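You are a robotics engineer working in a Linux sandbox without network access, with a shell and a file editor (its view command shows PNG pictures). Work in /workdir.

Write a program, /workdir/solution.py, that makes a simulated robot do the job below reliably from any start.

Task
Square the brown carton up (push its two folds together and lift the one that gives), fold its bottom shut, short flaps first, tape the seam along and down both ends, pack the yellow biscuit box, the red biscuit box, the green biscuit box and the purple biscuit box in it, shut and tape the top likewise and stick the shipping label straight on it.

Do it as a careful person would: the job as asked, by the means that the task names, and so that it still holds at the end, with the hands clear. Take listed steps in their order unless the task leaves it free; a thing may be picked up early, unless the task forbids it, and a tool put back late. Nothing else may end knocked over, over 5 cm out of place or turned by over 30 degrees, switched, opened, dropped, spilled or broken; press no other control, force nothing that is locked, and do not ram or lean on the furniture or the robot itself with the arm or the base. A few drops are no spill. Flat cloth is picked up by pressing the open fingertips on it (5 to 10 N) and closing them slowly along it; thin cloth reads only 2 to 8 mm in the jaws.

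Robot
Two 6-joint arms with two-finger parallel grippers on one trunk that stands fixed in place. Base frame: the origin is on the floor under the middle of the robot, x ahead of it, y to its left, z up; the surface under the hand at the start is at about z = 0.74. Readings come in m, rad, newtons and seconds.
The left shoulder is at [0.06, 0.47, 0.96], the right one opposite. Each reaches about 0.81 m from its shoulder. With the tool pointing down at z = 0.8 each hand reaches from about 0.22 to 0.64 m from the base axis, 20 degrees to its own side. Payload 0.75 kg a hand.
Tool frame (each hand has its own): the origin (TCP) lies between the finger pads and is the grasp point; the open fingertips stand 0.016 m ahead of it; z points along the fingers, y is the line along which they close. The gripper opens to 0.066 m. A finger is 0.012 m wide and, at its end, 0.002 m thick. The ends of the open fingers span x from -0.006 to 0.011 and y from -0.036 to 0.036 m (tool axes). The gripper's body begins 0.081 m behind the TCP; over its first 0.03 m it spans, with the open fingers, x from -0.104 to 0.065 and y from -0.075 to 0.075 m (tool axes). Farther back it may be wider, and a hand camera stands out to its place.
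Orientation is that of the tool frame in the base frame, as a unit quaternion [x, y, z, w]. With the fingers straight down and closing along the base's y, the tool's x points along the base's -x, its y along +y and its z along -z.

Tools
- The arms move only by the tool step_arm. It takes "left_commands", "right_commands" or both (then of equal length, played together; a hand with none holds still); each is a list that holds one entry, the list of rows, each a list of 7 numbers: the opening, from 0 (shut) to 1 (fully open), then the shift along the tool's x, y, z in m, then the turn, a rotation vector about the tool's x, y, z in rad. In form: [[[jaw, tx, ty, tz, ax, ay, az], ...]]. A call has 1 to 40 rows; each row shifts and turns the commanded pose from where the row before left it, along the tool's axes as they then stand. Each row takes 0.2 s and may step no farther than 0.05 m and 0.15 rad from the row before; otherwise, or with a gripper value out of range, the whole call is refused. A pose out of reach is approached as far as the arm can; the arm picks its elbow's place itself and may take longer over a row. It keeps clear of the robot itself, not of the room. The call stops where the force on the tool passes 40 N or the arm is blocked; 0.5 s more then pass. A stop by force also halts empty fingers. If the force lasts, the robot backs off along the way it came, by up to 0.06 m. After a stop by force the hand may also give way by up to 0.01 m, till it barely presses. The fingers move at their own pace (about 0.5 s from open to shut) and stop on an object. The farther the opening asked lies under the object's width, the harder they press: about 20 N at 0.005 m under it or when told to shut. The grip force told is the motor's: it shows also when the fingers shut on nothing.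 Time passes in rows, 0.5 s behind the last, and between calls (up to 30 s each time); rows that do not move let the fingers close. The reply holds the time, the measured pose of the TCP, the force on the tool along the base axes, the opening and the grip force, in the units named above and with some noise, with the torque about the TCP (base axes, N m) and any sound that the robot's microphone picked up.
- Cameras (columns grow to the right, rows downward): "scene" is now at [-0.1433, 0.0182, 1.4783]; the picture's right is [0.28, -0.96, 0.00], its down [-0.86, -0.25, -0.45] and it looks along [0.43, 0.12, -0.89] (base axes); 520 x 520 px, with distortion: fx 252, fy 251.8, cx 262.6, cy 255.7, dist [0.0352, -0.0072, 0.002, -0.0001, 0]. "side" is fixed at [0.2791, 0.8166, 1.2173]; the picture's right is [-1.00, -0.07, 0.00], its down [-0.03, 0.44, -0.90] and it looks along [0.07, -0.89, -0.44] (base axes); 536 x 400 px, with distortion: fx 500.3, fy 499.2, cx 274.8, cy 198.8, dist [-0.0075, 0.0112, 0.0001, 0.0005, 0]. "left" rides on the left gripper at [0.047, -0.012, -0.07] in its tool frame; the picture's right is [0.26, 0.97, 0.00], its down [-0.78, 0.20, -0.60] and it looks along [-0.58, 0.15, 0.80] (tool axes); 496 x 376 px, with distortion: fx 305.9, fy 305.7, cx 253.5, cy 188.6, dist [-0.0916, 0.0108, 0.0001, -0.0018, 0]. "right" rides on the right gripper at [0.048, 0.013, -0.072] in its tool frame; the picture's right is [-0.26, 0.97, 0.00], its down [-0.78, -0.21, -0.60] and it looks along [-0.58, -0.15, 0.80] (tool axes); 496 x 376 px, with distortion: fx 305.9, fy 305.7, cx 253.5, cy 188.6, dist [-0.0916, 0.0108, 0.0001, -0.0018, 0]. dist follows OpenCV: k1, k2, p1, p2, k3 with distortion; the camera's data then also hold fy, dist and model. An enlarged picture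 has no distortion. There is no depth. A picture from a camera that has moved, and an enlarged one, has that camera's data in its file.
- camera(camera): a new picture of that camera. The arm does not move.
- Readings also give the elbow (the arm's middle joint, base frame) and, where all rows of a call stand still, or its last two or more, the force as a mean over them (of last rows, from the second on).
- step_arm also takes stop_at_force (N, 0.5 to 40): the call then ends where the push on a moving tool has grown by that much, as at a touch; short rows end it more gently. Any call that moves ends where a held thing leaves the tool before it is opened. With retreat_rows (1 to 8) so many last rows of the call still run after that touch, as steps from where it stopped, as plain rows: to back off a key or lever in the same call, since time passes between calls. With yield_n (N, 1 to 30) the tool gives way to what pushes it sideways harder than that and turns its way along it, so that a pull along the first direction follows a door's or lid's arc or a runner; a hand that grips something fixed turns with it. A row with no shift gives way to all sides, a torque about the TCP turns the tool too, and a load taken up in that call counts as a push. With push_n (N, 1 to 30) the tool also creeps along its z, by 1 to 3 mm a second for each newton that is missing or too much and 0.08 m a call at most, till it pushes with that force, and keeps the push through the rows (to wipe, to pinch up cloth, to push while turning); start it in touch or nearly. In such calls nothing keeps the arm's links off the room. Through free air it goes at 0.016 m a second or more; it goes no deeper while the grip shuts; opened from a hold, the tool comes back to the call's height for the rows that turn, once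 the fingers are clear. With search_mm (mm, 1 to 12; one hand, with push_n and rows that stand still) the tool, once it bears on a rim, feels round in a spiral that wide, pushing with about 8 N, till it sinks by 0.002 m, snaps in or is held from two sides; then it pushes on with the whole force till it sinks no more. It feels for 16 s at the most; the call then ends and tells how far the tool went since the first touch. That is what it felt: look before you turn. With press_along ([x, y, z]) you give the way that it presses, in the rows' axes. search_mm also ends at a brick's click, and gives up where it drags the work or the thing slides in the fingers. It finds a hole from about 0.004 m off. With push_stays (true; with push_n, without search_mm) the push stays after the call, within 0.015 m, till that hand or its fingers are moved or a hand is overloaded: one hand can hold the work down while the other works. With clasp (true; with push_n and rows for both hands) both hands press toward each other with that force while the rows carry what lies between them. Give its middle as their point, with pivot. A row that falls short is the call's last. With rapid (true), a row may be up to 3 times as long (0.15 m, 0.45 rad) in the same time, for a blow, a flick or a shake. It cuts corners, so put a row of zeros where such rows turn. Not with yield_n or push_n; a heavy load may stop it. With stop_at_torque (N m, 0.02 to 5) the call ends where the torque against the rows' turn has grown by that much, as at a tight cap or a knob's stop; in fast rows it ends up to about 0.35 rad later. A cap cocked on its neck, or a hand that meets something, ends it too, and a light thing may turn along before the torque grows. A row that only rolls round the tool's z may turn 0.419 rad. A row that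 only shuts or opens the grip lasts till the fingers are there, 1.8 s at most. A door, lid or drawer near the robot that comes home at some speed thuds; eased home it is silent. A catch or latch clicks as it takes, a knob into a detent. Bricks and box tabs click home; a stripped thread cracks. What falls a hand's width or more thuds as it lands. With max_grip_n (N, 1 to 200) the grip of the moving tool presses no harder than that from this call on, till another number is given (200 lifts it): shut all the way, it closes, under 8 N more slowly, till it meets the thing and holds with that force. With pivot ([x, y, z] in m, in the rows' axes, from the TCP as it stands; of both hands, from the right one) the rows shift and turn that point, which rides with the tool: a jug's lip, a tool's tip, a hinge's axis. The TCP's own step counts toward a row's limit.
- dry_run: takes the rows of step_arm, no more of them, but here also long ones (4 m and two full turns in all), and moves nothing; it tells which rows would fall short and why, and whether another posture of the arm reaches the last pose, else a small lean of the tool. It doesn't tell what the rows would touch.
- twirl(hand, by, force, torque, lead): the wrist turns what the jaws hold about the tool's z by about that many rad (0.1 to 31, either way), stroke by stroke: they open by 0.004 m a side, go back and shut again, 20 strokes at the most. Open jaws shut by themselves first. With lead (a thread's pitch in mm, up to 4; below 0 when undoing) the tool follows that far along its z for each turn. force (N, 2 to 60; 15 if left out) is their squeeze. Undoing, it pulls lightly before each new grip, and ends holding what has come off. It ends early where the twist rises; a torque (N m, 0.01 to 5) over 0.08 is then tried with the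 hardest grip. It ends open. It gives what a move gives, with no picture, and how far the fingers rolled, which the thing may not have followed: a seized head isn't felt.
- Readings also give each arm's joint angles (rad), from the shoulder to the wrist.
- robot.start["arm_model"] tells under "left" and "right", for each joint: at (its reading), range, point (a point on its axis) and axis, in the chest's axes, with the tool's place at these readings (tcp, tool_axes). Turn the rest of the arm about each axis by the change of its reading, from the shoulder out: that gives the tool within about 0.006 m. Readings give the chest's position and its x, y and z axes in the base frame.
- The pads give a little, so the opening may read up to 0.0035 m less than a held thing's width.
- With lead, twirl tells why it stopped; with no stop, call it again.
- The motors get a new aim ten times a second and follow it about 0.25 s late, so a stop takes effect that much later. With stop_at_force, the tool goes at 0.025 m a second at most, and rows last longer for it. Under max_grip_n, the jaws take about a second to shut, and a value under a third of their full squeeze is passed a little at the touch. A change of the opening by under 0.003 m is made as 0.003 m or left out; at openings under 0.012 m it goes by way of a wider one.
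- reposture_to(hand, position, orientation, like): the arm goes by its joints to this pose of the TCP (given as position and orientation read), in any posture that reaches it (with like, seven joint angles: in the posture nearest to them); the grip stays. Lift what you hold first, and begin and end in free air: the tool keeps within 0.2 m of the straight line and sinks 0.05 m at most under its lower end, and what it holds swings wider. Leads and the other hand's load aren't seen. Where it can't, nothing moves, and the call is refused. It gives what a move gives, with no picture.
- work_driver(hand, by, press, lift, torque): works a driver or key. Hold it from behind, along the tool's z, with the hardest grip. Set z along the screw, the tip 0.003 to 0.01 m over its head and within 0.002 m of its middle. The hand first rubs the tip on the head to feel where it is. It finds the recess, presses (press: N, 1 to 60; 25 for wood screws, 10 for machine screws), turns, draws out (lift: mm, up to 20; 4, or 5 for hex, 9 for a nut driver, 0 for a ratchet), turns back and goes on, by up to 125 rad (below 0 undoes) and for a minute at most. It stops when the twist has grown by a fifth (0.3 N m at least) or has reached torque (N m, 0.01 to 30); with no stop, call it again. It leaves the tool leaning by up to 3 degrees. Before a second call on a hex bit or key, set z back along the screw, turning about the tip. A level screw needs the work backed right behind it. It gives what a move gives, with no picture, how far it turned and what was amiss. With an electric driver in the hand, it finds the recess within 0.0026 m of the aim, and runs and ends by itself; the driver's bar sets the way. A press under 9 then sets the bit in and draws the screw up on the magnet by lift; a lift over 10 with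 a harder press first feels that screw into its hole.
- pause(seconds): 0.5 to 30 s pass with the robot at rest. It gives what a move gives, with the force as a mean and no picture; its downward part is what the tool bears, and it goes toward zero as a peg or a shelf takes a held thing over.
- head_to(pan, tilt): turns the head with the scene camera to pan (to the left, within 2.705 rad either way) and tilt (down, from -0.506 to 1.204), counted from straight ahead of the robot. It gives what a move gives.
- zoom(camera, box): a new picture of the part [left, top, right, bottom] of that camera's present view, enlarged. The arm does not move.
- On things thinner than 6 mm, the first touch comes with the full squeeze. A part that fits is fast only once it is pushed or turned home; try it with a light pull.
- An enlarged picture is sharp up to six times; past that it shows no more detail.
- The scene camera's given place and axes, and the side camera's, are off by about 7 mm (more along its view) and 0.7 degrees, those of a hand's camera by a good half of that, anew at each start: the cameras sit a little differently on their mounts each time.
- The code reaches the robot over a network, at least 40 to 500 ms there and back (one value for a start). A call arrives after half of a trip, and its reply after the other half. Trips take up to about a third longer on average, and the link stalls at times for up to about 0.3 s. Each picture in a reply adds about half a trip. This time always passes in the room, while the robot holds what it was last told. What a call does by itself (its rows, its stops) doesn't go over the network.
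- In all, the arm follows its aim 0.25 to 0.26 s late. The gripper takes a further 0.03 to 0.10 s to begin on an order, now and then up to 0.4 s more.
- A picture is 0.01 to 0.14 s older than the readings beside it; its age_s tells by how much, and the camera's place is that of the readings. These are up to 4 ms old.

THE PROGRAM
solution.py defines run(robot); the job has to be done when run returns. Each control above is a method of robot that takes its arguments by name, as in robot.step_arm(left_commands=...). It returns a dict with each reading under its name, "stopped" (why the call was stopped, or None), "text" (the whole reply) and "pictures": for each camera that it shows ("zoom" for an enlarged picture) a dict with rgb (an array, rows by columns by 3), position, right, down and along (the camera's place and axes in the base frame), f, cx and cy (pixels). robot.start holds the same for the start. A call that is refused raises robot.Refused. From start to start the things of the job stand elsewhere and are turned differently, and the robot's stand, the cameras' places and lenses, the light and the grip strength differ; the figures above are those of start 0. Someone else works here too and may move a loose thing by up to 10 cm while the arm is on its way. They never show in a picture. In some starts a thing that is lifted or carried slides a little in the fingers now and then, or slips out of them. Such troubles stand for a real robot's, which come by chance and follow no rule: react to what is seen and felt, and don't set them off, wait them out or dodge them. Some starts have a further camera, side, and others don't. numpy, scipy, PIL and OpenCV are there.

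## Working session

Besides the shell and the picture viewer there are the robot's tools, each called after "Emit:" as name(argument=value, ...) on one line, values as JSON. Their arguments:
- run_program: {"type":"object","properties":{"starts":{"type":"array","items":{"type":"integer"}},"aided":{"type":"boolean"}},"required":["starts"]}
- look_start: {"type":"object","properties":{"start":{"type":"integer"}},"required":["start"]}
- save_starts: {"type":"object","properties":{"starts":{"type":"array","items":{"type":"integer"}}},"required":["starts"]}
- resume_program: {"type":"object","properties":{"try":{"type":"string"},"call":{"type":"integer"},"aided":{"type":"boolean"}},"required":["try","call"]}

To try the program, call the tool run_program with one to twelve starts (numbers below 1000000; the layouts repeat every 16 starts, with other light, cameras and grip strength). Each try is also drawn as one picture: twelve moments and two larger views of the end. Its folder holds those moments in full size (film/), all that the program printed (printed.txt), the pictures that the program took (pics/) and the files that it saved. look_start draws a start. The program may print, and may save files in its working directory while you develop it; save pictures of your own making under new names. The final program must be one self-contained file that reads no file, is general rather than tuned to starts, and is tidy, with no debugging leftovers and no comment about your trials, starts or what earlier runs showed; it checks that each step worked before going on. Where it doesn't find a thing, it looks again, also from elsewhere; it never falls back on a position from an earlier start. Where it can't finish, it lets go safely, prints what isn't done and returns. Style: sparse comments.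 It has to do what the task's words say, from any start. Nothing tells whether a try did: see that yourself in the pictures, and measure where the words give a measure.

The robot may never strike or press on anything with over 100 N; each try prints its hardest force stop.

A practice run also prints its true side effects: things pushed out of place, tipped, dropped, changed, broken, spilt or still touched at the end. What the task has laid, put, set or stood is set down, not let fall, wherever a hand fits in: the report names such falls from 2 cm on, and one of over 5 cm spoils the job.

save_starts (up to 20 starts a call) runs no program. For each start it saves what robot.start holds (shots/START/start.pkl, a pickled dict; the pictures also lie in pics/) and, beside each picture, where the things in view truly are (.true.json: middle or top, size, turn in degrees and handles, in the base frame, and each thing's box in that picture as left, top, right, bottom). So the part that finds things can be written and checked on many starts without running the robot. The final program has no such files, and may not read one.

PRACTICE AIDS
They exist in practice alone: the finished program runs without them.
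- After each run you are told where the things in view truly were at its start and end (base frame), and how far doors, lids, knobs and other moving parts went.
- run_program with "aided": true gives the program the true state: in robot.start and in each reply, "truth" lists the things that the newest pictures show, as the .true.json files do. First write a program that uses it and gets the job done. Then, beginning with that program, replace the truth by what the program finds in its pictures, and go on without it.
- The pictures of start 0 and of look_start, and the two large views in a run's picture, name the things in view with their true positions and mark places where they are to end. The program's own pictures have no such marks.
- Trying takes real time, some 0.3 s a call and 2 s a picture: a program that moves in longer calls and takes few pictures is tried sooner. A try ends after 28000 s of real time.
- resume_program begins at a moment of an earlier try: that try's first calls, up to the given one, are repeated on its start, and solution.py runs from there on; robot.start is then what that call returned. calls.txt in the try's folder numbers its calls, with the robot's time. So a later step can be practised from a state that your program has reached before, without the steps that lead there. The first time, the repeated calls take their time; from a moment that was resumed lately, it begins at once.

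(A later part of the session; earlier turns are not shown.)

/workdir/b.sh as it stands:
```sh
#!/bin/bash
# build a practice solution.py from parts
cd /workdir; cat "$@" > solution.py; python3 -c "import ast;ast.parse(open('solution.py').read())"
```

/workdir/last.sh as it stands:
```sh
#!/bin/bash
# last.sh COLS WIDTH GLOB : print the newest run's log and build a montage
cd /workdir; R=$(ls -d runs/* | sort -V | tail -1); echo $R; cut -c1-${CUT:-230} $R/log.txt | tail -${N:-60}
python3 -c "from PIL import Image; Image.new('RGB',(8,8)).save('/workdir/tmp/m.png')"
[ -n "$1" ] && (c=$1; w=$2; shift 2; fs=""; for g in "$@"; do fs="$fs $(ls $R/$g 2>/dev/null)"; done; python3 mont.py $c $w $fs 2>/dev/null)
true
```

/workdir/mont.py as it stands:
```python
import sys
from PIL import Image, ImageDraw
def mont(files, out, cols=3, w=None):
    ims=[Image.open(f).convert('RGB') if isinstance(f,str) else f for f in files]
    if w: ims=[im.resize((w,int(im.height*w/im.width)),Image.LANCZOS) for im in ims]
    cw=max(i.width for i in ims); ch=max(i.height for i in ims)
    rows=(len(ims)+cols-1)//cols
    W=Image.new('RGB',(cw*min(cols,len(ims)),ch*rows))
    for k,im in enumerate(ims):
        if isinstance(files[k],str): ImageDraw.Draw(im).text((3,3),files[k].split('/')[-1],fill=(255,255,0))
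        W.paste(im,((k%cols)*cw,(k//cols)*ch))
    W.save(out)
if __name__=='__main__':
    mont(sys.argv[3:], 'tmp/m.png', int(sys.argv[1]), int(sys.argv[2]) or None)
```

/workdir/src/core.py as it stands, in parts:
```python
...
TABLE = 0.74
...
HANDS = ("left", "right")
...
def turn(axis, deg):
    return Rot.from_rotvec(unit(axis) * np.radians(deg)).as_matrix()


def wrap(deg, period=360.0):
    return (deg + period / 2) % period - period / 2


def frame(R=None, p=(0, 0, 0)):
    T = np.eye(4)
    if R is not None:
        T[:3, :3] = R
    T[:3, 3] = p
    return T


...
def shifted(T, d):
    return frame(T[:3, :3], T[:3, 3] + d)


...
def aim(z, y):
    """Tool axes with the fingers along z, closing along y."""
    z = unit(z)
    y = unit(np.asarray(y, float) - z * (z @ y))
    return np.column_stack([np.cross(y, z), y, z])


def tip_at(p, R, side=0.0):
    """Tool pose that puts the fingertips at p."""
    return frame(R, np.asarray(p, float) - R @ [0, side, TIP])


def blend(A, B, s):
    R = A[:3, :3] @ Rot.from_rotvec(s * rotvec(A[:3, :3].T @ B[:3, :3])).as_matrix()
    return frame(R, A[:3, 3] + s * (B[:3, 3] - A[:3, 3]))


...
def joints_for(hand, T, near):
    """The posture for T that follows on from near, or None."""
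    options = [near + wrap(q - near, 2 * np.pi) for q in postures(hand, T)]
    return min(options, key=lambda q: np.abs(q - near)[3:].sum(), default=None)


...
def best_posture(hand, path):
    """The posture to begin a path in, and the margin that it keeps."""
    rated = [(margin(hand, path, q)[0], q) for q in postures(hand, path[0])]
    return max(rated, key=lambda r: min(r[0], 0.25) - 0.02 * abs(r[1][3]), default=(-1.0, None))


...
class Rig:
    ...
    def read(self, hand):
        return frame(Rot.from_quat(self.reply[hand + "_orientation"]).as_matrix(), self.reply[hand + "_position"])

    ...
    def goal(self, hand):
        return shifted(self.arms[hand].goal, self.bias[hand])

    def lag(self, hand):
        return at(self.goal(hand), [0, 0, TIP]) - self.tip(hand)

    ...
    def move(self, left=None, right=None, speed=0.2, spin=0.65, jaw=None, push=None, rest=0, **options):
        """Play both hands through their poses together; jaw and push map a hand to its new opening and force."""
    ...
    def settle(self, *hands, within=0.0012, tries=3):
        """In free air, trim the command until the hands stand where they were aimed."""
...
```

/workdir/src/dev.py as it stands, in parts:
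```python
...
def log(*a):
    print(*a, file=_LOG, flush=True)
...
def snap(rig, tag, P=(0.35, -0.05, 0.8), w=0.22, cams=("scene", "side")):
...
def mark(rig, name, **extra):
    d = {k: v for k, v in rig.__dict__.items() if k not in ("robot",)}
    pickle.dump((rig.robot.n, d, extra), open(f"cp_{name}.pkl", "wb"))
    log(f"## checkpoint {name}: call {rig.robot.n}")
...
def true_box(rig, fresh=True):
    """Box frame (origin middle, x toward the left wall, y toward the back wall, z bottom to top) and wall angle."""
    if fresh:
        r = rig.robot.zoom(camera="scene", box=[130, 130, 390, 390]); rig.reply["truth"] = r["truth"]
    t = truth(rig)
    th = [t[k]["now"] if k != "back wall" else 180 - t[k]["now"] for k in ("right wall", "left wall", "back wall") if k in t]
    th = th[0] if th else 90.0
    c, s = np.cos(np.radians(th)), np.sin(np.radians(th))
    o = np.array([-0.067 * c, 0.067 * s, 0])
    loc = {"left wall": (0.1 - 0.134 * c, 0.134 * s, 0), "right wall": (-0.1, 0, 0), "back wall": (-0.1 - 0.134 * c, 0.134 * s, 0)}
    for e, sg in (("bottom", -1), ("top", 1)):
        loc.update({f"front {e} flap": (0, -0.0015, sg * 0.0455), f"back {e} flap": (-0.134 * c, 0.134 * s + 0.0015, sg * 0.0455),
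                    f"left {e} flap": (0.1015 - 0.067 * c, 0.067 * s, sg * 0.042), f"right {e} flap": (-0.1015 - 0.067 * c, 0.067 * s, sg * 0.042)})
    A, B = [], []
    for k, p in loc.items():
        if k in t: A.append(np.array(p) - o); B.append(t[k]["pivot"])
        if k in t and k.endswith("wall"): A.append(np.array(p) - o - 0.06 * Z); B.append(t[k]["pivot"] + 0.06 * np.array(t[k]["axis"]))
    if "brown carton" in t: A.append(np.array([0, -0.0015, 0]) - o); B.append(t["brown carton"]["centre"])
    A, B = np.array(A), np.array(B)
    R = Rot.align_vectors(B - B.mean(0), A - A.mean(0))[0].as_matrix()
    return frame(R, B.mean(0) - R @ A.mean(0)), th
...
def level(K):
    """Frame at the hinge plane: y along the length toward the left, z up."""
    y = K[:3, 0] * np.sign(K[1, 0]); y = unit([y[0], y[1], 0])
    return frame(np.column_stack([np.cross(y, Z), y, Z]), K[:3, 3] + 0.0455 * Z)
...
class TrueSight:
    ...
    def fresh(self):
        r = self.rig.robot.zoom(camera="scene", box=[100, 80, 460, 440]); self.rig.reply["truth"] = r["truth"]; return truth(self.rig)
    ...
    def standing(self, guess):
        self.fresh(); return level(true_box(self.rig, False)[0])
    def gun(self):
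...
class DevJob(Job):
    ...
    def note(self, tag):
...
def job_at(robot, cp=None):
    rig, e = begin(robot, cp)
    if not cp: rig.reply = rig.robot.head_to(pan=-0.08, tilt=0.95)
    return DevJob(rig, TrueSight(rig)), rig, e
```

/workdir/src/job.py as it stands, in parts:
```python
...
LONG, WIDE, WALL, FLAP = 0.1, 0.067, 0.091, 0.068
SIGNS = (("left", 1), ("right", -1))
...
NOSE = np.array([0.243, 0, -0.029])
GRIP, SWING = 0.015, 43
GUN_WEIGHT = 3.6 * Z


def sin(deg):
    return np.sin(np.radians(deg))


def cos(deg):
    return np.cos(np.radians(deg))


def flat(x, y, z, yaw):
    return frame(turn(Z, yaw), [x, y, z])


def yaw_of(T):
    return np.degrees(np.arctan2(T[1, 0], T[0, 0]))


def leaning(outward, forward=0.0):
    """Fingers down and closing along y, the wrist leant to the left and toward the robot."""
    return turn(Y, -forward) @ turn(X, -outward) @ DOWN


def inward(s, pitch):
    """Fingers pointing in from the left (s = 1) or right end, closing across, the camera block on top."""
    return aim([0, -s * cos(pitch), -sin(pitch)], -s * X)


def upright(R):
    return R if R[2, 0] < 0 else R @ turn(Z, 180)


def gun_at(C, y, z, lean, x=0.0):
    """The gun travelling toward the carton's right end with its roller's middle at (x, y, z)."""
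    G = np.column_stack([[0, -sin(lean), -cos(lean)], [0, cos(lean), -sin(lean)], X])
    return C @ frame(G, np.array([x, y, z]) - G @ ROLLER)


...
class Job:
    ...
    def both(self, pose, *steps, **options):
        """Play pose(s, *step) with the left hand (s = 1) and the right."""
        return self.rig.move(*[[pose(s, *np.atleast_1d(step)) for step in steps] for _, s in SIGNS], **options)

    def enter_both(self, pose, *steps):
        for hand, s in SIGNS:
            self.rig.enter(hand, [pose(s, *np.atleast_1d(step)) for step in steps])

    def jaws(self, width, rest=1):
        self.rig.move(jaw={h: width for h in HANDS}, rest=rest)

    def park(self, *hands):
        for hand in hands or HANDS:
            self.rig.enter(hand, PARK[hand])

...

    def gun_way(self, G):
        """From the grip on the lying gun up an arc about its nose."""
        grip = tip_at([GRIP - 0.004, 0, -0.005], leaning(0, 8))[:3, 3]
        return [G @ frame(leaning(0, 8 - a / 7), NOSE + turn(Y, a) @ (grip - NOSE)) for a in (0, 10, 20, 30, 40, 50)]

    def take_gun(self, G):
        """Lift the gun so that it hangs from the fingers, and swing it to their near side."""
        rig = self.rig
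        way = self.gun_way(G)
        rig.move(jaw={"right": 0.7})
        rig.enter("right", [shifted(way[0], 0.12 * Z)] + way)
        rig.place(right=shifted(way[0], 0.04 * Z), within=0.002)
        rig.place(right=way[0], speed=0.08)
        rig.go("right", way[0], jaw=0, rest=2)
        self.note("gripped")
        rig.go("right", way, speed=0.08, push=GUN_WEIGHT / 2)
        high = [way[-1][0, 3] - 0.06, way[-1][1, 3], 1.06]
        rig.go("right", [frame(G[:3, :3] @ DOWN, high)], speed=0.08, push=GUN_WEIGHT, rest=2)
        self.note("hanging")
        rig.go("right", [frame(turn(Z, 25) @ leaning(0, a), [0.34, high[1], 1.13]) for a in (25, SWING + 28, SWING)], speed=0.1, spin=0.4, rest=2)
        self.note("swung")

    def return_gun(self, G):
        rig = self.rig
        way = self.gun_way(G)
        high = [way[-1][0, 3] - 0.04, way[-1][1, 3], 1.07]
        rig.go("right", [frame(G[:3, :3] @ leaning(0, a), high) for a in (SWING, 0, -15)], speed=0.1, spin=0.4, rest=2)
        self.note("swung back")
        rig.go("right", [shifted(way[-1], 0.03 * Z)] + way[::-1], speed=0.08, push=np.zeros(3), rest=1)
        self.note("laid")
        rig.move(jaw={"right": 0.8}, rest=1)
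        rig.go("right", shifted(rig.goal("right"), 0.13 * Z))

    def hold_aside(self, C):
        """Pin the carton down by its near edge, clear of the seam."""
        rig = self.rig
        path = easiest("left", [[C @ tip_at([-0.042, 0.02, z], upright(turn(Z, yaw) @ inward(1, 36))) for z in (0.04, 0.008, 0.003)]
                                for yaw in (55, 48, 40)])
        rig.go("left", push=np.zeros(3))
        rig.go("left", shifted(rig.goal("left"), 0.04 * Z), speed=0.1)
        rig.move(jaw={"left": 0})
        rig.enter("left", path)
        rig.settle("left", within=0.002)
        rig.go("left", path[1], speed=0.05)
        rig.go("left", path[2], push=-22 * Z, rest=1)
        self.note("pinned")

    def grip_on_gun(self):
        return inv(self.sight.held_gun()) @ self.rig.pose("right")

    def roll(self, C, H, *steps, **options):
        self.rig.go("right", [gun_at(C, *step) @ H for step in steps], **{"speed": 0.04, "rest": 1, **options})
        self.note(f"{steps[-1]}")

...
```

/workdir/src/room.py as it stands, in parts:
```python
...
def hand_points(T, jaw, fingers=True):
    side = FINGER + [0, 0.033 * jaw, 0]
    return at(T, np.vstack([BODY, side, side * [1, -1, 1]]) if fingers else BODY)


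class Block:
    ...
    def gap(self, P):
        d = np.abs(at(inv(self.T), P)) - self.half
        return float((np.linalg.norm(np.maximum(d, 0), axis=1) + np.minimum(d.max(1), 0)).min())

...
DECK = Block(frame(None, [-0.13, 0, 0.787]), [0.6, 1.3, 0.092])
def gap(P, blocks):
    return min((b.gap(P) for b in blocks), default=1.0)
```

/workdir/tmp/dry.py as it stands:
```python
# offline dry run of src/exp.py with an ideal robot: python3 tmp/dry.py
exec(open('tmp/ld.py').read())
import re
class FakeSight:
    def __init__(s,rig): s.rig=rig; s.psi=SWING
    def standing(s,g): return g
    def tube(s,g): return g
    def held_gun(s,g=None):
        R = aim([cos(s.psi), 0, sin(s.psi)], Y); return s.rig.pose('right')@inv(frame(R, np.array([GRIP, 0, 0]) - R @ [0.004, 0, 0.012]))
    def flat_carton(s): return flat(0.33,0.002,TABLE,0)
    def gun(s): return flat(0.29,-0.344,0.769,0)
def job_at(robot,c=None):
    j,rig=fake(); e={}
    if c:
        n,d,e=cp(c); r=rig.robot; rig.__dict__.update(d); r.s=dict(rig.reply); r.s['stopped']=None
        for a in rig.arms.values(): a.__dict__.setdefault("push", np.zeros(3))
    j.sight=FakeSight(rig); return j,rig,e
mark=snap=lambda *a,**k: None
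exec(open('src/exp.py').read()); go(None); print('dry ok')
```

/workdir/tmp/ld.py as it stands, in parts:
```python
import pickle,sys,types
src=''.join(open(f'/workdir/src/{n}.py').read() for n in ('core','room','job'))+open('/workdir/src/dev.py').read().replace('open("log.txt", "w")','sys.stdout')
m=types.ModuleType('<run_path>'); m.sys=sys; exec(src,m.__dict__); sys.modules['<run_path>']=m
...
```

Emit:
resume_program(try="runs/057_start3", call=166, aided=true)

```text
start 3: the program ran to its end; ended at 328 s after 33 calls; force stops 1, the hardest at 40 N; side effects: none; picture: runs/058_start3/film.png
truly, at the start (base frame, m): brown carton middle [0.33, 0.002, 0.742], turned -90.0 degrees; yellow biscuit box middle [0.529, 0.051, 0.756], turned -179.0 degrees; brown carton inside top [0.29, 0.002, 0.811], turned -90.0 degrees; red biscuit box middle [0.515, -0.021, 0.756], turned -1.0 degrees; green biscuit box middle [0.515, -0.105, 0.756], turned 1.0 degrees; purple biscuit box middle [0.541, -0.204, 0.756], turned 139.0 degrees; shipping label middle [0.433, 0.2, 0.815], turned -90.0 degrees; brown carton back wall middle [0.33, -0.132, 0.75], turned to 178.0 degrees (shut 90.0, open 0.0); brown carton right wall middle [0.33, -0.165, 0.744], turned to 2.0 degrees (shut 90.0, open 0.0); brown carton back bottom flap middle [0.25, -0.132, 0.75], turned to 0.0 degrees (shut 90.0, open 0.0); brown carton back top flap middle [0.41, -0.132, 0.75], turned to 0.0 degrees (shut 90.0, open 0.0); brown carton right bottom flap middle [0.254, -0.165, 0.744], turned to -0.0 degrees (shut 90.0, open 0.0); brown carton right top flap middle [0.406, -0.165, 0.744], turned to -0.0 degrees (shut 90.0, open 0.0); brown carton left bottom flap middle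 [0.254, 0.035, 0.748], turned to 0.0 degrees (shut 90.0, open 0.0); brown carton front bottom flap middle [0.25, 0.002, 0.742], turned to 0.0 degrees (shut 90.0, open 0.0); red tape gun middle [0.383, -0.327, 0.769], turned 0.0 degrees
truly, at the end (base frame, m): brown carton middle [0.257, -0.061, 0.854], turned -59.0 degrees; yellow biscuit box middle [0.529, 0.051, 0.756], turned -179.0 degrees; brown carton inside top [0.316, -0.024, 0.894], turned -59.0 degrees; red biscuit box middle [0.515, -0.021, 0.756], turned -1.0 degrees; green biscuit box middle [0.515, -0.105, 0.756], turned 1.0 degrees; purple biscuit box middle [0.541, -0.204, 0.756], turned 139.0 degrees; shipping label middle [0.433, 0.2, 0.815], turned -90.0 degrees; red tape gun middle [0.324, -0.33, 0.767], turned -169.0 degrees; chocolate tart middle [0.283, 0.337, 0.759], turned -90.0 degrees; baked pineapple tart middle [0.283, 0.395, 0.759], turned 4.0 degrees; cashew cookie middle [0.283, 0.453, 0.759], turned -90.0 degrees; cashew cookie middle [0.341, 0.337, 0.759], turned 4.0 degrees; chocolate tart middle [0.341, 0.395, 0.759], turned -43.0 degrees; baked pineapple tart middle [0.341, 0.453, 0.759], turned 51.0 degrees; tart board middle [0.37, 0.395, 0.744], turned -90.0 degrees; cashew cookie middle [0.399, 0.337, 0.759], turned 51.0 degrees
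truly, parts that move: brown carton back wall turns from 90 (shut) to 0 (open) degrees: 178 at the start, 91.1 to 178 on the way, 92.1 at the end; brown carton right wall turns from 90 (shut) to 0 (open) degrees: 2 at the start, 2 to 88.9 on the way, 87.9 at the end; brown carton back bottom flap turns from 90 (shut) to 0 (open) degrees: 0 at the start, -1.3 to 90.4 on the way, 89.9 at the end; brown carton back top flap turns from 90 (shut) to 0 (open) degrees: 0 at the start, 0 to 1.5 on the way, 0.8 at the end; brown carton right bottom flap turns from 90 (shut) to 0 (open) degrees: -0 at the start, -0 to 90.6 on the way, 90 at the end; brown carton right top flap turns from 90 (shut) to 0 (open) degrees: -0 at the start, -0 to -0 on the way, -0 at the end; brown carton left bottom flap turns from 90 (shut) to 0 (open) degrees: 0 at the start, 0 to 90.5 on the way, 90 at the end; brown carton front bottom flap turns from 90 (shut) to 0 (open) degrees: 0 at the start, -1.4 to 90.4 on the way, 90.4 at the end
```

```bash
cd /workdir && cat > L <<'E'
#!/bin/bash
cd /workdir; CUT=${CUT:-250} ./last.sh "$@" | sed 's/ z\[-\?0\. *-\?0\. *-\?1\. *\]//; s/ th 8[6-9][0-9.]*//; s/ [lr]t=-\?0//g; s/  */ /g'
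E
chmod +x L; ./L 2 500 's*.png'
```

```text
runs/058_start3
168 (-0.09, 0.012, -10): lag [-5 -1 -7] [ 2 2 -1] o 0.0 21.8 box [ 0.317 -0.027 0.854] yaw 31 z[ 0. -0. -1.] bb=90 fb=90 lb=90 rb=90 ft=2 psi 43 pry 0 roller [ -2 -88 14] lean -11 heard: rip
170 (-0.095, 0.028, -15): lag [-5 -1 -7] [1 5 4] o 0.0 21.8 box [ 0.317 -0.027 0.854] yaw 31 z[ 0. -0. -1.] bb=90 fb=90 lb=90 rb=90 ft=2 psi 43 pry 0 roller [ -3 -99 26] lean -15 
172 (-0.14, 0.03, -80): lag [-6 -1 -7] [2 1 7] o 0.0 21.8 box [ 0.317 -0.027 0.854] yaw 31 z[ 0. -0. -1.] bb=90 fb=90 lb=90 rb=90 ft=2 psi 40 pry 0 roller [ 11 -152 32] lean -81 
174 (-0.135, 0.005, -80): lag [-6 -1 -7] [2 1 6] o 0.0 21.8 box [ 0.317 -0.027 0.854] yaw 31 z[ 0. -0. -1.] bb=90 fb=90 lb=90 rb=90 ft=2 psi 41 pry -1 roller [ 9 -147 6] lean -80 
176 (-0.115, 0.005, -80): lag [-6 -1 -7] [ 4 -3 5] o 0.0 21.8 box [ 0.317 -0.027 0.854] yaw 31 z[ 0. -0. -1.] bb=90 fb=90 lb=90 rb=90 ft=2 psi 41 pry 0 roller [ 8 -123 8] lean -81 
178 (-0.115, 0.0, -80): lag [-6 -1 -7] [ 7 -11 4] o 0.0 21.8 box [ 0.317 -0.027 0.854] yaw 31 z[ 0. -0. -1.] bb=90 fb=90 lb=90 rb=90 ft=2 psi 40 pry -1 roller [ 5 -114 2] lean -80 
180 (-0.115, -0.02, -80): lag [-6 -1 -7] [ 7 -10 5] o 0.0 21.8 box [ 0.317 -0.027 0.854] yaw 31 z[ 0. -0. -1.] bb=90 fb=90 lb=90 rb=90 ft=2 psi 40 pry -2 roller [ 7 -117 -23] lean -79 
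184 (-0.14, -0.015, -80): lag [-6 -1 -7] [5 0 9] o 0.0 21.8 box [ 0.317 -0.027 0.854] yaw 31 z[ 0. -0. -1.] bb=90 fb=90 lb=90 rb=90 ft=2 psi 40 pry -1 roller [ 6 -150 -17] lean -80 
186 (-0.22, 0.0, -55): lag [-6 -1 -7] [ 2 5 10] o 0.0 21.8 box [ 0.317 -0.027 0.854] yaw 31 z[ 0. -0. -1.] bb=90 fb=90 lb=90 rb=90 ft=2 psi 40 pry -1 roller [ 4 -231 -1] lean -55 heard: snap
## checkpoint cut: call 187
188 swung back: lag [-6 -1 -7] [0 3 4] o 0.0 21.8 box [ 0.317 -0.027 0.854] yaw 31 z[ 0. -0. -1.] bb=90 fb=90 lb=90 rb=90 ft=2 psi 7 pry 1 roller [-222 -272 -65] lean -13 
 !! call 190 step_arm stopped: stopped in row 22 (right hand): the force on the tool passed its limit at 40 N (the readings are from after the stop); the commanded pose is now the measured one 
190 laid: lag [0 0 0] [0 0 0] o 0.0 24.6 box [ 0.317 -0.027 0.854] yaw 31 bb=90 fb=90 lb=90 rb=90 ft=2 psi 80 pry -7 roller [-297 -246 -138] lean -42 stopped in row 22 (right hand): the force on the tool passed its limit at 40
197 done: lag [ 3 -3 -2] [ 0 4 -3] o 0.0 53.0 
FAILED ValueError('Cannot align zero length primary vectors') [('go', 816), ('standing', 774), ('true_box', 737), ('scipy.spatial.transform._rotation.Rotation.align_vectors', 3560)]
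```

View /workdir/tmp/m.png

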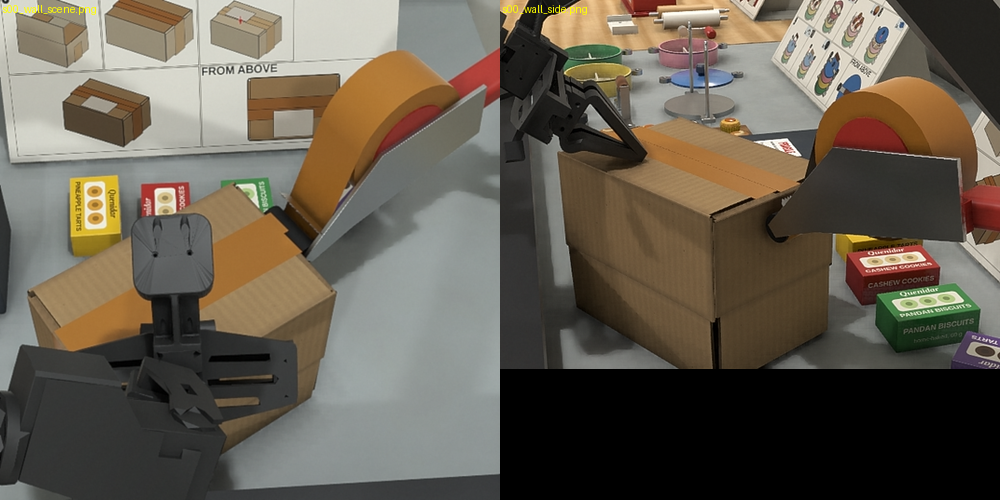

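```bash
cd /workdir && python3 -c "
from PIL import Image
im=Image.open('runs/058_start3/film.png'); print(im.size); w,h=im.size
im.crop((0,int(h*0.55),w,h)).save('tmp/m.png')"
```

```text
(1280, 1000)
```

View /workdir/tmp/m.png

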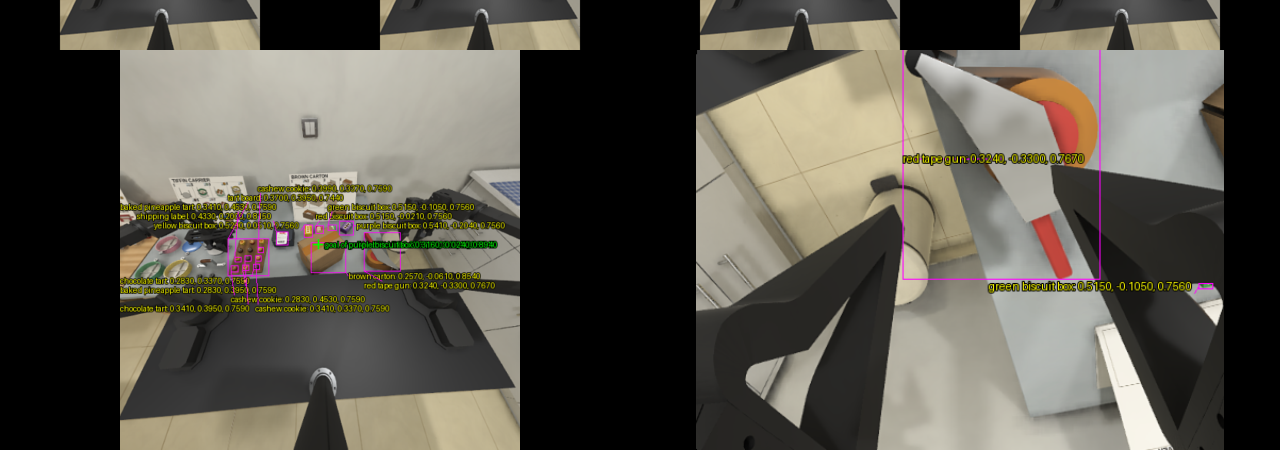

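```bash
cd /workdir && python3 - <<'E'
s=open('src/job.py').read()
a=s.index('    def gun_way'); b=s.index('    def take_gun')
s=s[:a]+'''    def gun_way(self, G, steps=((0, 8), (10, 7), (20, 5), (30, 4), (40, 2), (50, 1))):
        """From the grip on the lying gun up an arc about its nose; steps pair its rise with the hand's lean."""
        grip = np.array([GRIP, 0, 0])
        return [G @ frame(leaning(0, lean), NOSE + turn(Y, rise) @ (grip - NOSE) - leaning(0, lean) @ PINCH) for rise, lean in steps]

'''+s[b:]
a=s.index('    def return_gun'); b=s.index('    def hold_aside')
s=s[:a]+'''    def return_gun(self, G):
        """Lean the gun forward, stand it on its nose and lay it down."""
        rig = self.rig
        way = self.gun_way(G, ((55, SWING + 32), (50, SWING + 20), (45, 45), (40, 25), (30, 12), (20, 8), (10, 8), (0, 8)))
        high = shifted(way[0], 0.11 * Z)
        rig.go("right", [frame(G[:3, :3] @ leaning(0, SWING), high[:3, 3]), high], speed=0.1, spin=0.4, rest=2)
        self.note("swung back")
        rig.go("right", way[0], speed=0.08, rest=1)
        self.note("nose")
        rig.go("right", way[:4], speed=0.08, spin=0.4, push=GUN_WEIGHT / 2, rest=1)
        self.note("half")
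        rig.go("right", way[4:], speed=0.08, push=np.zeros(3), rest=1)
        self.note("laid")
        rig.move(jaw={"right": 0.8}, rest=1)
        rig.go("right", shifted(rig.goal("right"), 0.13 * Z))

'''+s[b:]
s=s.replace("GUN_WEIGHT = 3.6 * Z\n","PINCH = np.array([0.002, 0, 0.011])\nGUN_WEIGHT = 3.6 * Z\n")
open('src/job.py','w').write(s)
s=open('src/dev.py').read()
s=s.replace("""        self.fresh(); return level(true_box(self.rig, False)[0])""","""        t = self.fresh()
        try: return level(true_box(self.rig, False)[0])
        except Exception:
            if "inside" not in t: log("   (carton not listed)"); return guess
            return flat(*t["inside"]["top"][:2], guess[2, 3], wrap(t["inside"]["yaw"] + 90, 180))""")
s=s.replace("""    A, B = np.array(A), np.array(B)
""","""    A, B = np.array(A), np.array(B); assert len(A) >= 3
""")
open('src/dev.py','w').write(s)
E
cat > src/exp.py <<'E'
def go(robot):
    j, rig, e = job_at(robot, "057_start3/cp_along.pkl"); D = j.C = e["C"]; G = e["G"]
    H = j.grip_on_gun(); d = D[:3, 1]
    j.roll(D, H, (-0.09, 0.012, -10))
    j.roll(D, H, (-0.095, 0.028, -15), push=GUN_WEIGHT)
    j.roll(D, H, (-0.115, 0.04, -40), (-0.13, 0.035, -60), (-0.135, 0.03, -80), (-0.135, -0.012, -80), speed=0.12, spin=0.5)
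    y = -0.115
    for n in range(4):
        rig.move(right=gun_at(D, y, -0.012, -80) @ H, push={"right": GUN_WEIGHT + 6 * d, "left": -22 * Z - 4 * d}, speed=0.04, rest=1)
        j.note(f"bear {y:.3f}")
        ahead = -rig.lag("right") @ d
        if ahead < 0.003: break
        y += ahead
    j.roll(D, H, (y, -0.028, -80))
    j.roll(D, H, (y, -0.045, -80))
    snap(rig, "wall", P=(0.35, -0.1, 0.9), w=0.2)
    rig.move(right=gun_at(D, y - 0.025, -0.04, -80) @ H, push={"right": GUN_WEIGHT, "left": -22 * Z}, speed=0.04)
    j.roll(D, H, (-0.22, -0.01, -55), speed=0.08)
    mark(rig, "cut", C=D, G=G)
    j.return_gun(G)
    rig.go("left", push=np.zeros(3)); rig.go("left", shifted(rig.goal("left"), 0.06 * Z)); j.park()
    j.note("done"); mark(rig, "taped", C=j.sight.standing(D), G=G)
    snap(rig, "taped", P=(0.31, -0.03, 0.88), w=0.16)
E
python3 tmp/dry.py && ./b.sh src/core.py src/room.py src/job.py src/dev.py src/exp.py
```

```text
dry ok
```

Emit:
resume_program(try="runs/057_start3", call=166, aided=true)

```text
start 3: the program ran to its end; ended at 335 s after 40 calls; force stops 0; side effects: none; picture: runs/059_start3/film.png
truly, at the start (base frame, m): brown carton middle [0.33, 0.002, 0.742], turned -90.0 degrees; yellow biscuit box middle [0.529, 0.051, 0.756], turned -179.0 degrees; brown carton inside top [0.29, 0.002, 0.811], turned -90.0 degrees; red biscuit box middle [0.515, -0.021, 0.756], turned -1.0 degrees; green biscuit box middle [0.515, -0.105, 0.756], turned 1.0 degrees; purple biscuit box middle [0.541, -0.204, 0.756], turned 139.0 degrees; shipping label middle [0.433, 0.2, 0.815], turned -90.0 degrees; brown carton back wall middle [0.33, -0.132, 0.75], turned to 178.0 degrees (shut 90.0, open 0.0); brown carton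 right wall middle [0.33, -0.165, 0.744], turned to 2.0 degrees (shut 90.0, open 0.0); brown carton back bottom flap middle [0.25, -0.132, 0.75], turned to 0.0 degrees (shut 90.0, open 0.0); brown carton back top flap middle [0.41, -0.132, 0.75], turned to 0.0 degrees (shut 90.0, open 0.0); brown carton right bottom flap middle [0.254, -0.165, 0.744], turned to -0.0 degrees (shut 90.0, open 0.0); brown carton right top flap middle [0.406, -0.165, 0.744], turned to -0.0 degrees (shut 90.0, open 0.0); brown carton left bottom flap middle [0.254, 0.035, 0.748], turned to 0.0 degrees (shut 90.0, open 0.0); brown carton front bottom flap middle [0.25, 0.002, 0.742], turned to 0.0 degrees (shut 90.0, open 0.0); red tape gun middle [0.383, -0.327, 0.769], turned 0.0 degrees
truly, at the end (base frame, m): brown carton middle [0.257, -0.061, 0.854], turned -59.0 degrees; yellow biscuit box middle [0.529, 0.051, 0.756], turned -179.0 degrees; brown carton inside top [0.316, -0.025, 0.894], turned -59.0 degrees; red biscuit box middle [0.515, -0.021, 0.756], turned -1.0 degrees; green biscuit box middle [0.515, -0.105, 0.756], turned 1.0 degrees; purple biscuit box middle [0.541, -0.204, 0.756], turned 139.0 degrees; shipping label middle [0.433, 0.2, 0.815], turned -90.0 degrees; chocolate tart middle [0.283, 0.337, 0.759], turned -90.0 degrees; baked pineapple tart middle [0.283, 0.395, 0.759], turned 4.0 degrees; cashew cookie middle [0.283, 0.453, 0.759], turned -90.0 degrees; cashew cookie middle [0.341, 0.337, 0.759], turned 4.0 degrees; chocolate tart middle [0.341, 0.395, 0.759], turned -43.0 degrees; baked pineapple tart middle [0.341, 0.453, 0.759], turned 51.0 degrees; tart board middle [0.37, 0.395, 0.744], turned -90.0 degrees; cashew cookie middle [0.399, 0.337, 0.759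], turned 51.0 degrees; chocolate tart middle [0.399, 0.395, 0.759], turned 51.0 degrees
truly, parts that move: brown carton back wall turns from 90 (shut) to 0 (open) degrees: 178 at the start, 92.1 to 178 on the way, 92.1 at the end; brown carton right wall turns from 90 (shut) to 0 (open) degrees: 2 at the start, 2 to 87.9 on the way, 87.9 at the end; brown carton back bottom flap turns from 90 (shut) to 0 (open) degrees: 0 at the start, 0 to 90.2 on the way, 89.9 at the end; brown carton back top flap turns from 90 (shut) to 0 (open) degrees: 0 at the start, 0 to 0 on the way, 0 at the end; brown carton right bottom flap turns from 90 (shut) to 0 (open) degrees: -0 at the start, -0 to 90.4 on the way, 90.3 at the end; brown carton right top flap turns from 90 (shut) to 0 (open) degrees: -0 at the start, -0 to -0 on the way, -0 at the end; brown carton left bottom flap turns from 90 (shut) to 0 (open) degrees: 0 at the start, 0 to 90.2 on the way, 90 at the end; brown carton front bottom flap turns from 90 (shut) to 0 (open) degrees: 0 at the start, 0 to 90.4 on the way, 90.4 at the end
```

```bash
cd /workdir && ./L 2 500 's*.png'
```

```text
runs/059_start3
168 (-0.09, 0.012, -10): lag [-5 -1 -7] [ 3 2 -1] o 0.0 21.8 box [ 0.317 -0.027 0.854] yaw 31 z[ 0. -0. -1.] bb=90 fb=90 lb=90 rb=90 ft=2 psi 43 pry 0 roller [ -1 -88 14] lean -11 heard: rip
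170 (-0.095, 0.028, -15): lag [-5 -1 -7] [2 4 4] o 0.0 21.8 box [ 0.317 -0.027 0.854] yaw 31 z[ 0. -0. -1.] bb=90 fb=90 lb=90 rb=90 ft=2 psi 43 pry 0 roller [ -4 -98 27] lean -15 
172 (-0.135, -0.012, -80): lag [-6 -1 -7] [2 1 5] o 0.0 21.8 box [ 0.317 -0.027 0.854] yaw 31 z[ 0. -0. -1.] bb=90 fb=90 lb=90 rb=90 ft=2 psi 41 pry 0 roller [ 8 -146 -9] lean -81 
174 bear -0.115: lag [-6 -1 -7] [ 8 -9 5] o 0.0 21.8 box [ 0.317 -0.027 0.854] yaw 31 z[ 0. -0. -1.] bb=90 fb=90 lb=90 rb=90 ft=2 psi 40 pry -1 roller [ 4 -116 -11] lean -80 
176 bear -0.103: lag [-6 -1 -7] [ 5 -2 4] o 0.0 22.6 box [ 0.317 -0.027 0.854] yaw 31 z[ 0. -0. -1.] bb=90 fb=90 lb=90 rb=90 ft=2 psi 39 pry -4 roller [ 10 -116 -22] lean -77 
178 bear -0.099: lag [-6 -1 -7] [ 4 -1 5] o 0.0 23.0 box [ 0.317 -0.027 0.854] yaw 31 z[ 0. -0. -1.] bb=90 fb=90 lb=90 rb=90 ft=2 psi 40 pry -5 roller [ 10 -116 -29] lean -75 heard: rip
180 (np.float64(-0.0987139503038517), -0.028, -80): lag [-6 -1 -7] [ 4 -1 4] o 0.0 23.0 box [ 0.317 -0.027 0.854] yaw 31 z[ 0. -0. -1.] bb=90 fb=90 lb=90 rb=90 ft=2 psi 40 pry -5 roller [ 10 -116 -45] lean -75 
182 (np.float64(-0.0987139503038517), -0.045, -80): lag [-6 -1 -7] [ 4 -1 4] o 0.0 23.0 box [ 0.317 -0.027 0.854] yaw 31 z[ 0. -0. -1.] bb=90 fb=90 lb=90 rb=90 ft=2 psi 40 pry -5 roller [ 11 -115 -62] lean -75 
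187 (-0.22, -0.01, -55): lag [-6 -1 -7] [ 2 4 11] o 0.0 23.0 box [ 0.317 -0.027 0.854] yaw 31 z[ 0. -0. -1.] bb=90 fb=90 lb=90 rb=90 ft=2 psi 40 pry -5 roller [ 5 -243 -23] lean -51 heard: snap
## checkpoint cut: call 188
189 swung back: lag [-6 -1 -7] [-1 2 3] o 0.0 21.8 box [ 0.317 -0.027 0.854] yaw 31 z[ 0. -0. -1.] bb=90 fb=90 lb=90 rb=90 ft=2 psi 48 pry -1 roller [ -9 -419 -65] lean 15 
191 nose: lag [-6 -1 -7] [-2 -4 -6] o 0.0 21.8 box [ 0.317 -0.027 0.854] yaw 31 z[ 0. -0. -1.] bb=90 fb=90 lb=90 rb=90 ft=2 psi 37 pry -2 roller [ 29 -444 -136] lean 24 
193 half: lag [-6 -1 -7] [1 4 3] o 0.0 21.8 box [ 0.317 -0.027 0.854] yaw 31 z[ 0. -0. -1.] bb=90 fb=90 lb=90 rb=90 ft=2 psi -30 pry -1 roller [ 20 -438 -132] lean 38 
195 laid: lag [-6 -1 -7] [-1 2 -1] o 0.0 21.8 box [ 0.317 -0.027 0.854] yaw 31 z[ 0. -0. -1.] bb=90 fb=90 lb=90 rb=90 ft=2 
202 done: lag [ 3 -3 -4] [2 2 3] o 0.0 52.6 
## checkpoint taped: call 204
```

View /workdir/tmp/m.png

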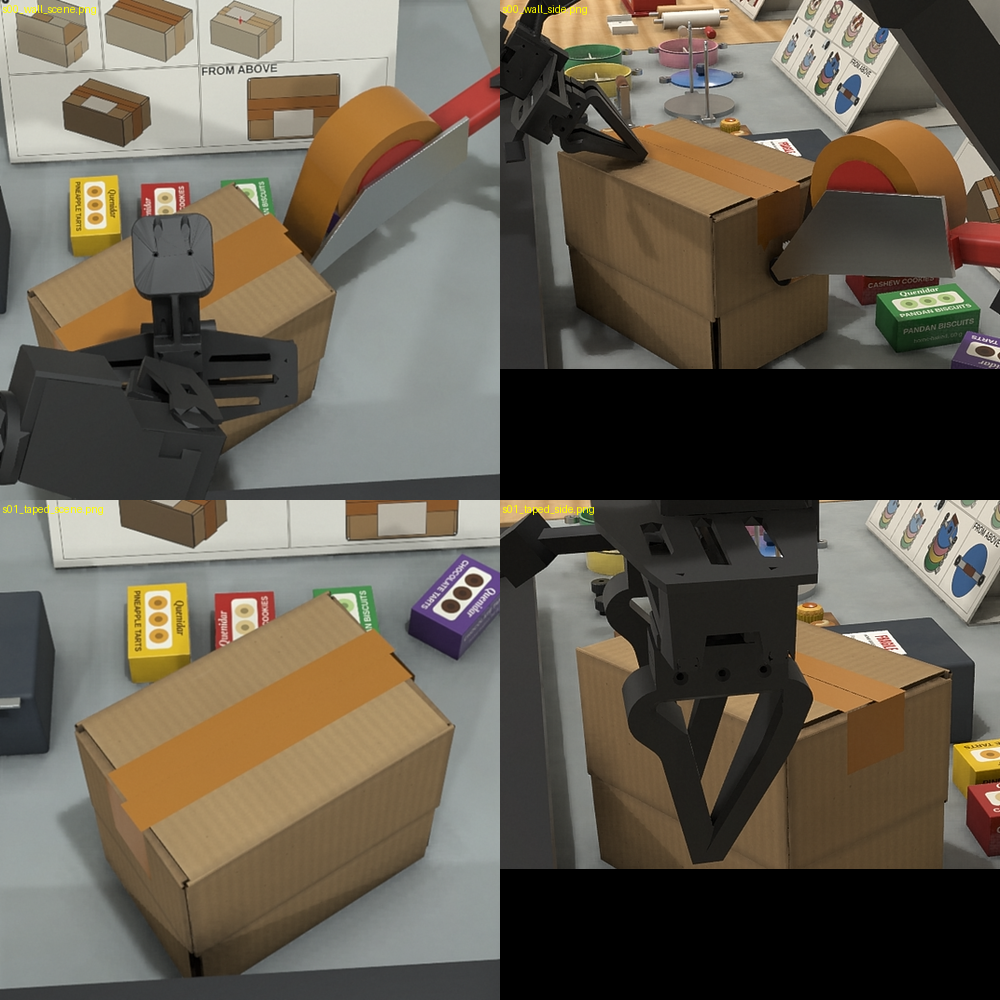

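```bash
cd /workdir
cat > tmp/k4.py <<'E'
exec(open('tmp/ld.py').read())
def pose(C,E,way,s,share,p0,p1,mid=0,back=0,up=0,lift=0.915):
    yaw=np.interp(share,(0,0.35,1),(yaw_of(C),yaw_of(E),yaw_of(E)))
    p=C[:3,3]+min(1,share*3)*(E[:3,3]-C[:3,3])
    p[2]=np.interp(share,(0,0.1,0.6,0.9,1),(0.854,lift-0.01,lift,0.86,0.7885))+up
    M=frame(turn(Z,yaw)@turn(Y,way*180*share),p)
    pitch=np.interp(share,(0.1,0.5,0.9),(p0,mid,-p1))
    R=aim([0,-s*cos(pitch),-sin(pitch)],X)
    R=R if R[2,0]>0 else R@turn(Z,180)
    return M@tip_at([0,s*(0.103+back),-0.005],R)
C=flat(0.316,-0.025,0.899,31); E=flat(0.31,-0.02,0.834,0)
for way in (1,-1):
  for mid in (-35,-25,0,25,35):
    out=[]
    for p0,p1 in ((45,45),(35,40),(30,35)):
      for h,s in SIGNS:
        path=[pose(C,E,way,s,0,p0,p1,mid,0.03,0.05)]+[pose(C,E,way,s,v,p0,p1,mid) for v in np.linspace(0,1,21)]
        m,q=best_posture(h,path)
        g=min(gap(hand_points(T,1),[DECK]) for T in path)
        out.append(f"{m:5.2f}/{g:5.3f}")
    print(way,mid,*out)
E
python3 tmp/k4.py
```

```text
1 -35 -1.83/0.008  0.25/0.008 -1.41/-0.008  0.24/0.006 -1.29/-0.015  0.23/0.005
1 -25 -1.83/0.012  0.26/0.022 -1.41/-0.008  0.32/0.017 -1.29/-0.015  0.31/0.014
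1 0 -1.83/0.012  0.26/0.054 -1.41/-0.008  0.38/0.052 -1.36/-0.015  0.40/0.051
1 25 -1.83/0.012  0.25/0.063 -1.74/-0.008  0.25/0.063 -1.70/-0.015  0.25/0.063
1 35 -1.92/0.012  0.16/0.063 -1.86/-0.008  0.16/0.064 -1.82/-0.015  0.16/0.063
-1 -35 -0.03/0.012  0.37/0.066  0.05/-0.008  0.38/0.065  0.01/-0.015  0.35/0.065
-1 -25 -0.03/0.012  0.37/0.066  0.05/-0.008  0.38/0.065  0.01/-0.015  0.35/0.065
-1 0 -0.03/0.012  0.37/0.066  0.05/-0.008  0.38/0.065  0.01/-0.015  0.35/0.065
-1 25 -0.03/0.012  0.18/0.051  0.05/-0.008  0.28/0.051  0.01/-0.015  0.30/0.051
-1 35 -0.03/0.012 -0.08/0.035  0.05/-0.008 -0.04/0.033  0.01/-0.015 -0.04/0.032
```

```bash
cd /workdir && cat >> tmp/k4.py <<'E'
print()
for p0 in (25,35,45,55,62):
    path=[pose(C,E,-1,1,0,p0,45,0,0.03,0.05)]+[pose(C,E,-1,1,v,p0,45,0) for v in np.linspace(0,1,11)]
    m,q=best_posture('left',path); print(p0,round(m,2))
    for T in path[:5]+path[-1:]:
        q=joints_for('left',T,q); print('    ',q[3:].round(2),end='')
    print()
E
python3 tmp/k4.py | tail -10
```

```text
25 -0.02
     [ 0.24 -0.64  3.02]     [ 0.18 -0.79  3.08]     [ 0.08 -0.64  2.75]     [-0.24 -0.92  2.58]     [-0.61 -1.17  2.38]     [-1.48 -0.54  0.82]
35 0.05
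     [ 0.39 -0.31  2.85]     [ 0.24 -0.46  3.  ]     [ 0.42 -0.35  2.46]     [-0.05 -0.71  2.49]     [-0.49 -1.07  2.35]     [-1.48 -0.54  0.82]
45 -0.03
     [ 1.78 -0.09  1.46]     [ 0.56 -0.16  2.67]     [ 1.51 -0.21  1.4 ]     [ 0.22 -0.53  2.29]     [-0.36 -0.97  2.3 ]     [-1.48 -0.54  0.82]
55 0.06
     [ 2.92 -0.31  0.31]     [ 2.78 -0.18  0.44]     [ 2.37 -0.38  0.56]     [ 0.67 -0.4   1.9 ]     [-0.21 -0.87  2.23]     [-1.48 -0.54  0.82]
62 0.02
     [ 3.03 -0.5   0.19]     [ 3.01 -0.37  0.21]     [ 2.57 -0.55  0.37]     [ 1.1  -0.36  1.51]     [-0.09 -0.81  2.17]     [-1.48 -0.54  0.82]
```

```bash
cd /workdir && python3 - <<'E'
s=open('tmp/k4.py').read()
s=s[:s.index('for way in')].replace('lift=0.915):','lift=0.915,tw=0):').replace("return M@tip_at([0,s*(0.103+back),-0.005],R)","return M@tip_at([0,s*(0.103+back),-0.005],turn(Y,-tw)@R)")
s+='''
for C in (flat(0.316,-0.025,0.899,31),flat(0.30,-0.05,0.899,34),flat(0.33,0.0,0.899,26)):
 for tw in (0,15,30):
  out=[]
  for p0 in (22,28,34):
    for h,s in SIGNS:
        path=[pose(C,E,-1,s,0,p0,45,0,0.025,0.05,tw=tw)]+[pose(C,E,-1,s,v,p0,45,0,tw=tw) for v in np.linspace(0,1,21)]+[pose(C,E,-1,s,1,p0,45,0,0.03,0.05,tw=tw)]
        m,q=best_posture(h,path)
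        g=min(gap(hand_points(T,1),[DECK]) for T in path)
        out.append(f"{m:5.2f}/{g:6.3f}")
  print(tw,*out)
'''
open('tmp/k4.py','w').write(s)
E
python3 tmp/k4.py
```

```text
0 -0.03/-0.022  0.37/ 0.066 -0.01/-0.018  0.37/ 0.066  0.04/-0.011  0.37/ 0.066
15  0.25/-0.011  0.00/ 0.050  0.25/-0.017  0.00/ 0.050  0.25/-0.010  0.00/ 0.050
30  0.17/-0.006 -0.64/ 0.028  0.17/-0.010 -0.64/ 0.028  0.17/-0.009 -0.64/ 0.028
0  0.06/-0.038  0.37/ 0.066  0.13/-0.031  0.37/ 0.066  0.25/-0.017  0.37/ 0.066
15  0.25/-0.037  0.00/ 0.050  0.25/-0.028  0.00/ 0.050  0.25/-0.022  0.00/ 0.050
30  0.17/-0.028 -0.64/ 0.028  0.17/-0.026 -0.64/ 0.028  0.17/-0.020 -0.64/ 0.028
0  0.09/ 0.013  0.37/ 0.066  0.11/ 0.011  0.37/ 0.066  0.00/ 0.013  0.37/ 0.066
15  0.21/ 0.015  0.00/ 0.050  0.25/ 0.019  0.00/ 0.050  0.25/ 0.013  0.00/ 0.050
30  0.17/-0.001 -0.64/ 0.028  0.17/ 0.005 -0.64/ 0.028  0.17/ 0.010 -0.64/ 0.028
```

```bash
cd /workdir && cat > tmp/k4.py <<'E'
exec(open('tmp/ld.py').read())
def pose(C,E,way,s,share,p0,p1,back=0,up=0,lift=0.915,tw=0):
    t=np.clip(share*5+1,0,1)
    yaw=yaw_of(C)+t*(yaw_of(E)-yaw_of(C)); p=C[:3,3]+t*(E[:3,3]-C[:3,3])
    p[2]=np.interp(share,(-0.2,0,0.1,0.6,0.9,1),(0.854,0.88,lift-0.01,lift,0.86,0.7885))+up
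    M=frame(turn(Z,yaw)@turn(Y,way*180*max(share,0)),p)
    pitch=np.interp(share,(0,0.5,0.9),(p0,0,-p1))
    R=aim([0,-s*cos(pitch),-sin(pitch)],X)
    R=R if R[2,0]>0 else R@turn(Z,180)
    return M@tip_at([0,s*(0.103+back),0],turn(Y,-tw)@R)
E=flat(0.31,-0.02,0.834,0)
for way in (-1,1):
 for C in (flat(0.316,-0.025,0.899,31),flat(0.30,-0.05,0.899,34),flat(0.33,0.0,0.899,26)):
  for h,s in SIGNS[:1]:
   out=[]
   for tw in (-15,0,15):
    for p0 in (58,65):
        path=[pose(C,E,way,s,-0.2,p0,45,0.02,0.05,tw=tw)]+[pose(C,E,way,s,v,p0,45,tw=tw) for v in np.linspace(-0.2,1,25)]+[pose(C,E,way,s,1,p0,45,0.03,0.05,tw=tw)]
        m,q=best_posture(h,path)
        g=min(gap(hand_points(T,1),[DECK]) for T in path)
        out.append(f"{m:5.2f}/{g:6.3f}")
   print(way,h,*out)
E
python3 tmp/k4.py
```

```text
-1 left  0.21/ 0.055  0.20/ 0.068 -2.73/ 0.052 -2.83/ 0.059 -3.11/ 0.043 -0.89/ 0.047
-1 left  0.03/ 0.047 -0.01/ 0.052 -2.73/ 0.043 -2.83/ 0.045 -3.11/ 0.032 -0.89/ 0.035
-1 left  0.28/ 0.067  0.20/ 0.074  0.10/ 0.058 -0.21/ 0.065 -3.11/ 0.049 -0.89/ 0.049
1 left  0.21/ 0.055  0.33/ 0.068 -1.60/ 0.052 -1.53/ 0.059 -1.82/ 0.043 -1.75/ 0.046
1 left  0.15/ 0.047  0.26/ 0.052 -1.60/ 0.043 -1.53/ 0.045 -1.82/ 0.032 -1.75/ 0.035
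1 left  0.33/ 0.067  0.33/ 0.073  0.07/ 0.058 -0.00/ 0.060 -1.82/ 0.046 -1.75/ 0.046
```

```bash
cd /workdir && cat >> src/job.py <<'E'

    def turn_over(self, C, E):
        """Clasp the end walls between the open fingertips and roll the carton onto its taped side."""
        rig = self.rig

        def middle(share):
            M = blend(C, E, min(5 * share + 1, 1))
            M[2, 3] = np.interp(share, (-0.2, 0, 0.1, 0.6, 0.9, 1), (C[2, 3] - WALL / 2, 0.88, 0.905, 0.915, 0.85, E[2, 3] - WALL / 2))
            return M @ frame(turn(Y, 180 * max(share, 0)))

        def clasp(s, twist, steep, share, back=0.0, up=0.0):
            R = turn(Y, twist) @ upright(inward(s, np.interp(share, (0, 0.5, 0.9), (steep, 0, -45)))) @ turn(Z, 180)
            return shifted(middle(share), up * Z) @ tip_at([0, s * (LONG + 0.006 + back), 0], R)

        way = [(-0.2, 0.025, 0.07), *[(v,) for v in np.linspace(-0.2, 1, 25)], (1, 0.03, 0.06)]
        style = {s: max(((twist, steep) for steep in (62, 50) for twist in (0, 15, -15, 25)),
                        key=lambda c: min(best_posture(hand, [clasp(s, *c, *w) for w in way])[0], 0.2)) for hand, s in SIGNS}

        def pose(s, *step):
            return clasp(s, *style[s], *step)

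        def squeeze(share, force=8):
            return {hand: -s * force * middle(share)[:3, 1] for hand, s in SIGNS}

        self.jaws(1, rest=0)
        self.enter_both(pose, *way)
        self.both(pose, (-0.2, 0.015), speed=0.1, rest=1)
        rig.settle(*HANDS, within=0.002)
        back = 0.0
        for _ in range(2):
            self.both(pose, (-0.2, back), speed=0.04, push=squeeze(-0.2), rest=1)
            back += (rig.lag("left") - rig.lag("right")) @ C[:3, 1] / -2
            self.note(f"clasp {back:.4f} {style}")
        self.both(pose, *[(v, back) for v in (-0.15, -0.1, -0.05, 0)], speed=0.08, spin=0.3, push=squeeze(0))
        self.note("up")
        for part in np.split(np.linspace(0.05, 1, 20), 4):
            self.both(pose, *[(v, back) for v in part], speed=0.1, spin=0.5)
            self.note(f"roll {part[-1]}")
        self.both(pose, (1, back, -0.004), speed=0.04, rest=1)
        self.both(pose, (1, 0.02), speed=0.05, push=squeeze(1, 0))
        self.both(pose, (1, 0.03, 0.06), (1, 0.05, 0.14), speed=0.12)
E
sed -i 's|back += (rig.lag("left") - rig.lag("right")) @ C\[:3, 1\] / -2|back -= (rig.lag("left") - rig.lag("right")) @ C[:3, 1] / 2|' src/job.py
cat > src/exp.py <<'E'
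def go(robot):
    j, rig, e = job_at(robot, "059_start3/cp_taped.pkl"); C = e["C"]; G = e["G"]
    E = flat(0.31, -0.02, TABLE + WALL + 0.003, 0)
    j.turn_over(C, E); j.note("over"); E = j.sight.standing(E); mark(rig, "over", C=E, G=G)
    snap(rig, "over", P=(0.31, -0.03, 0.85), w=0.25)
E
python3 tmp/dry.py && ./b.sh src/core.py src/room.py src/job.py src/dev.py src/exp.py
```

```text
dry ok
```

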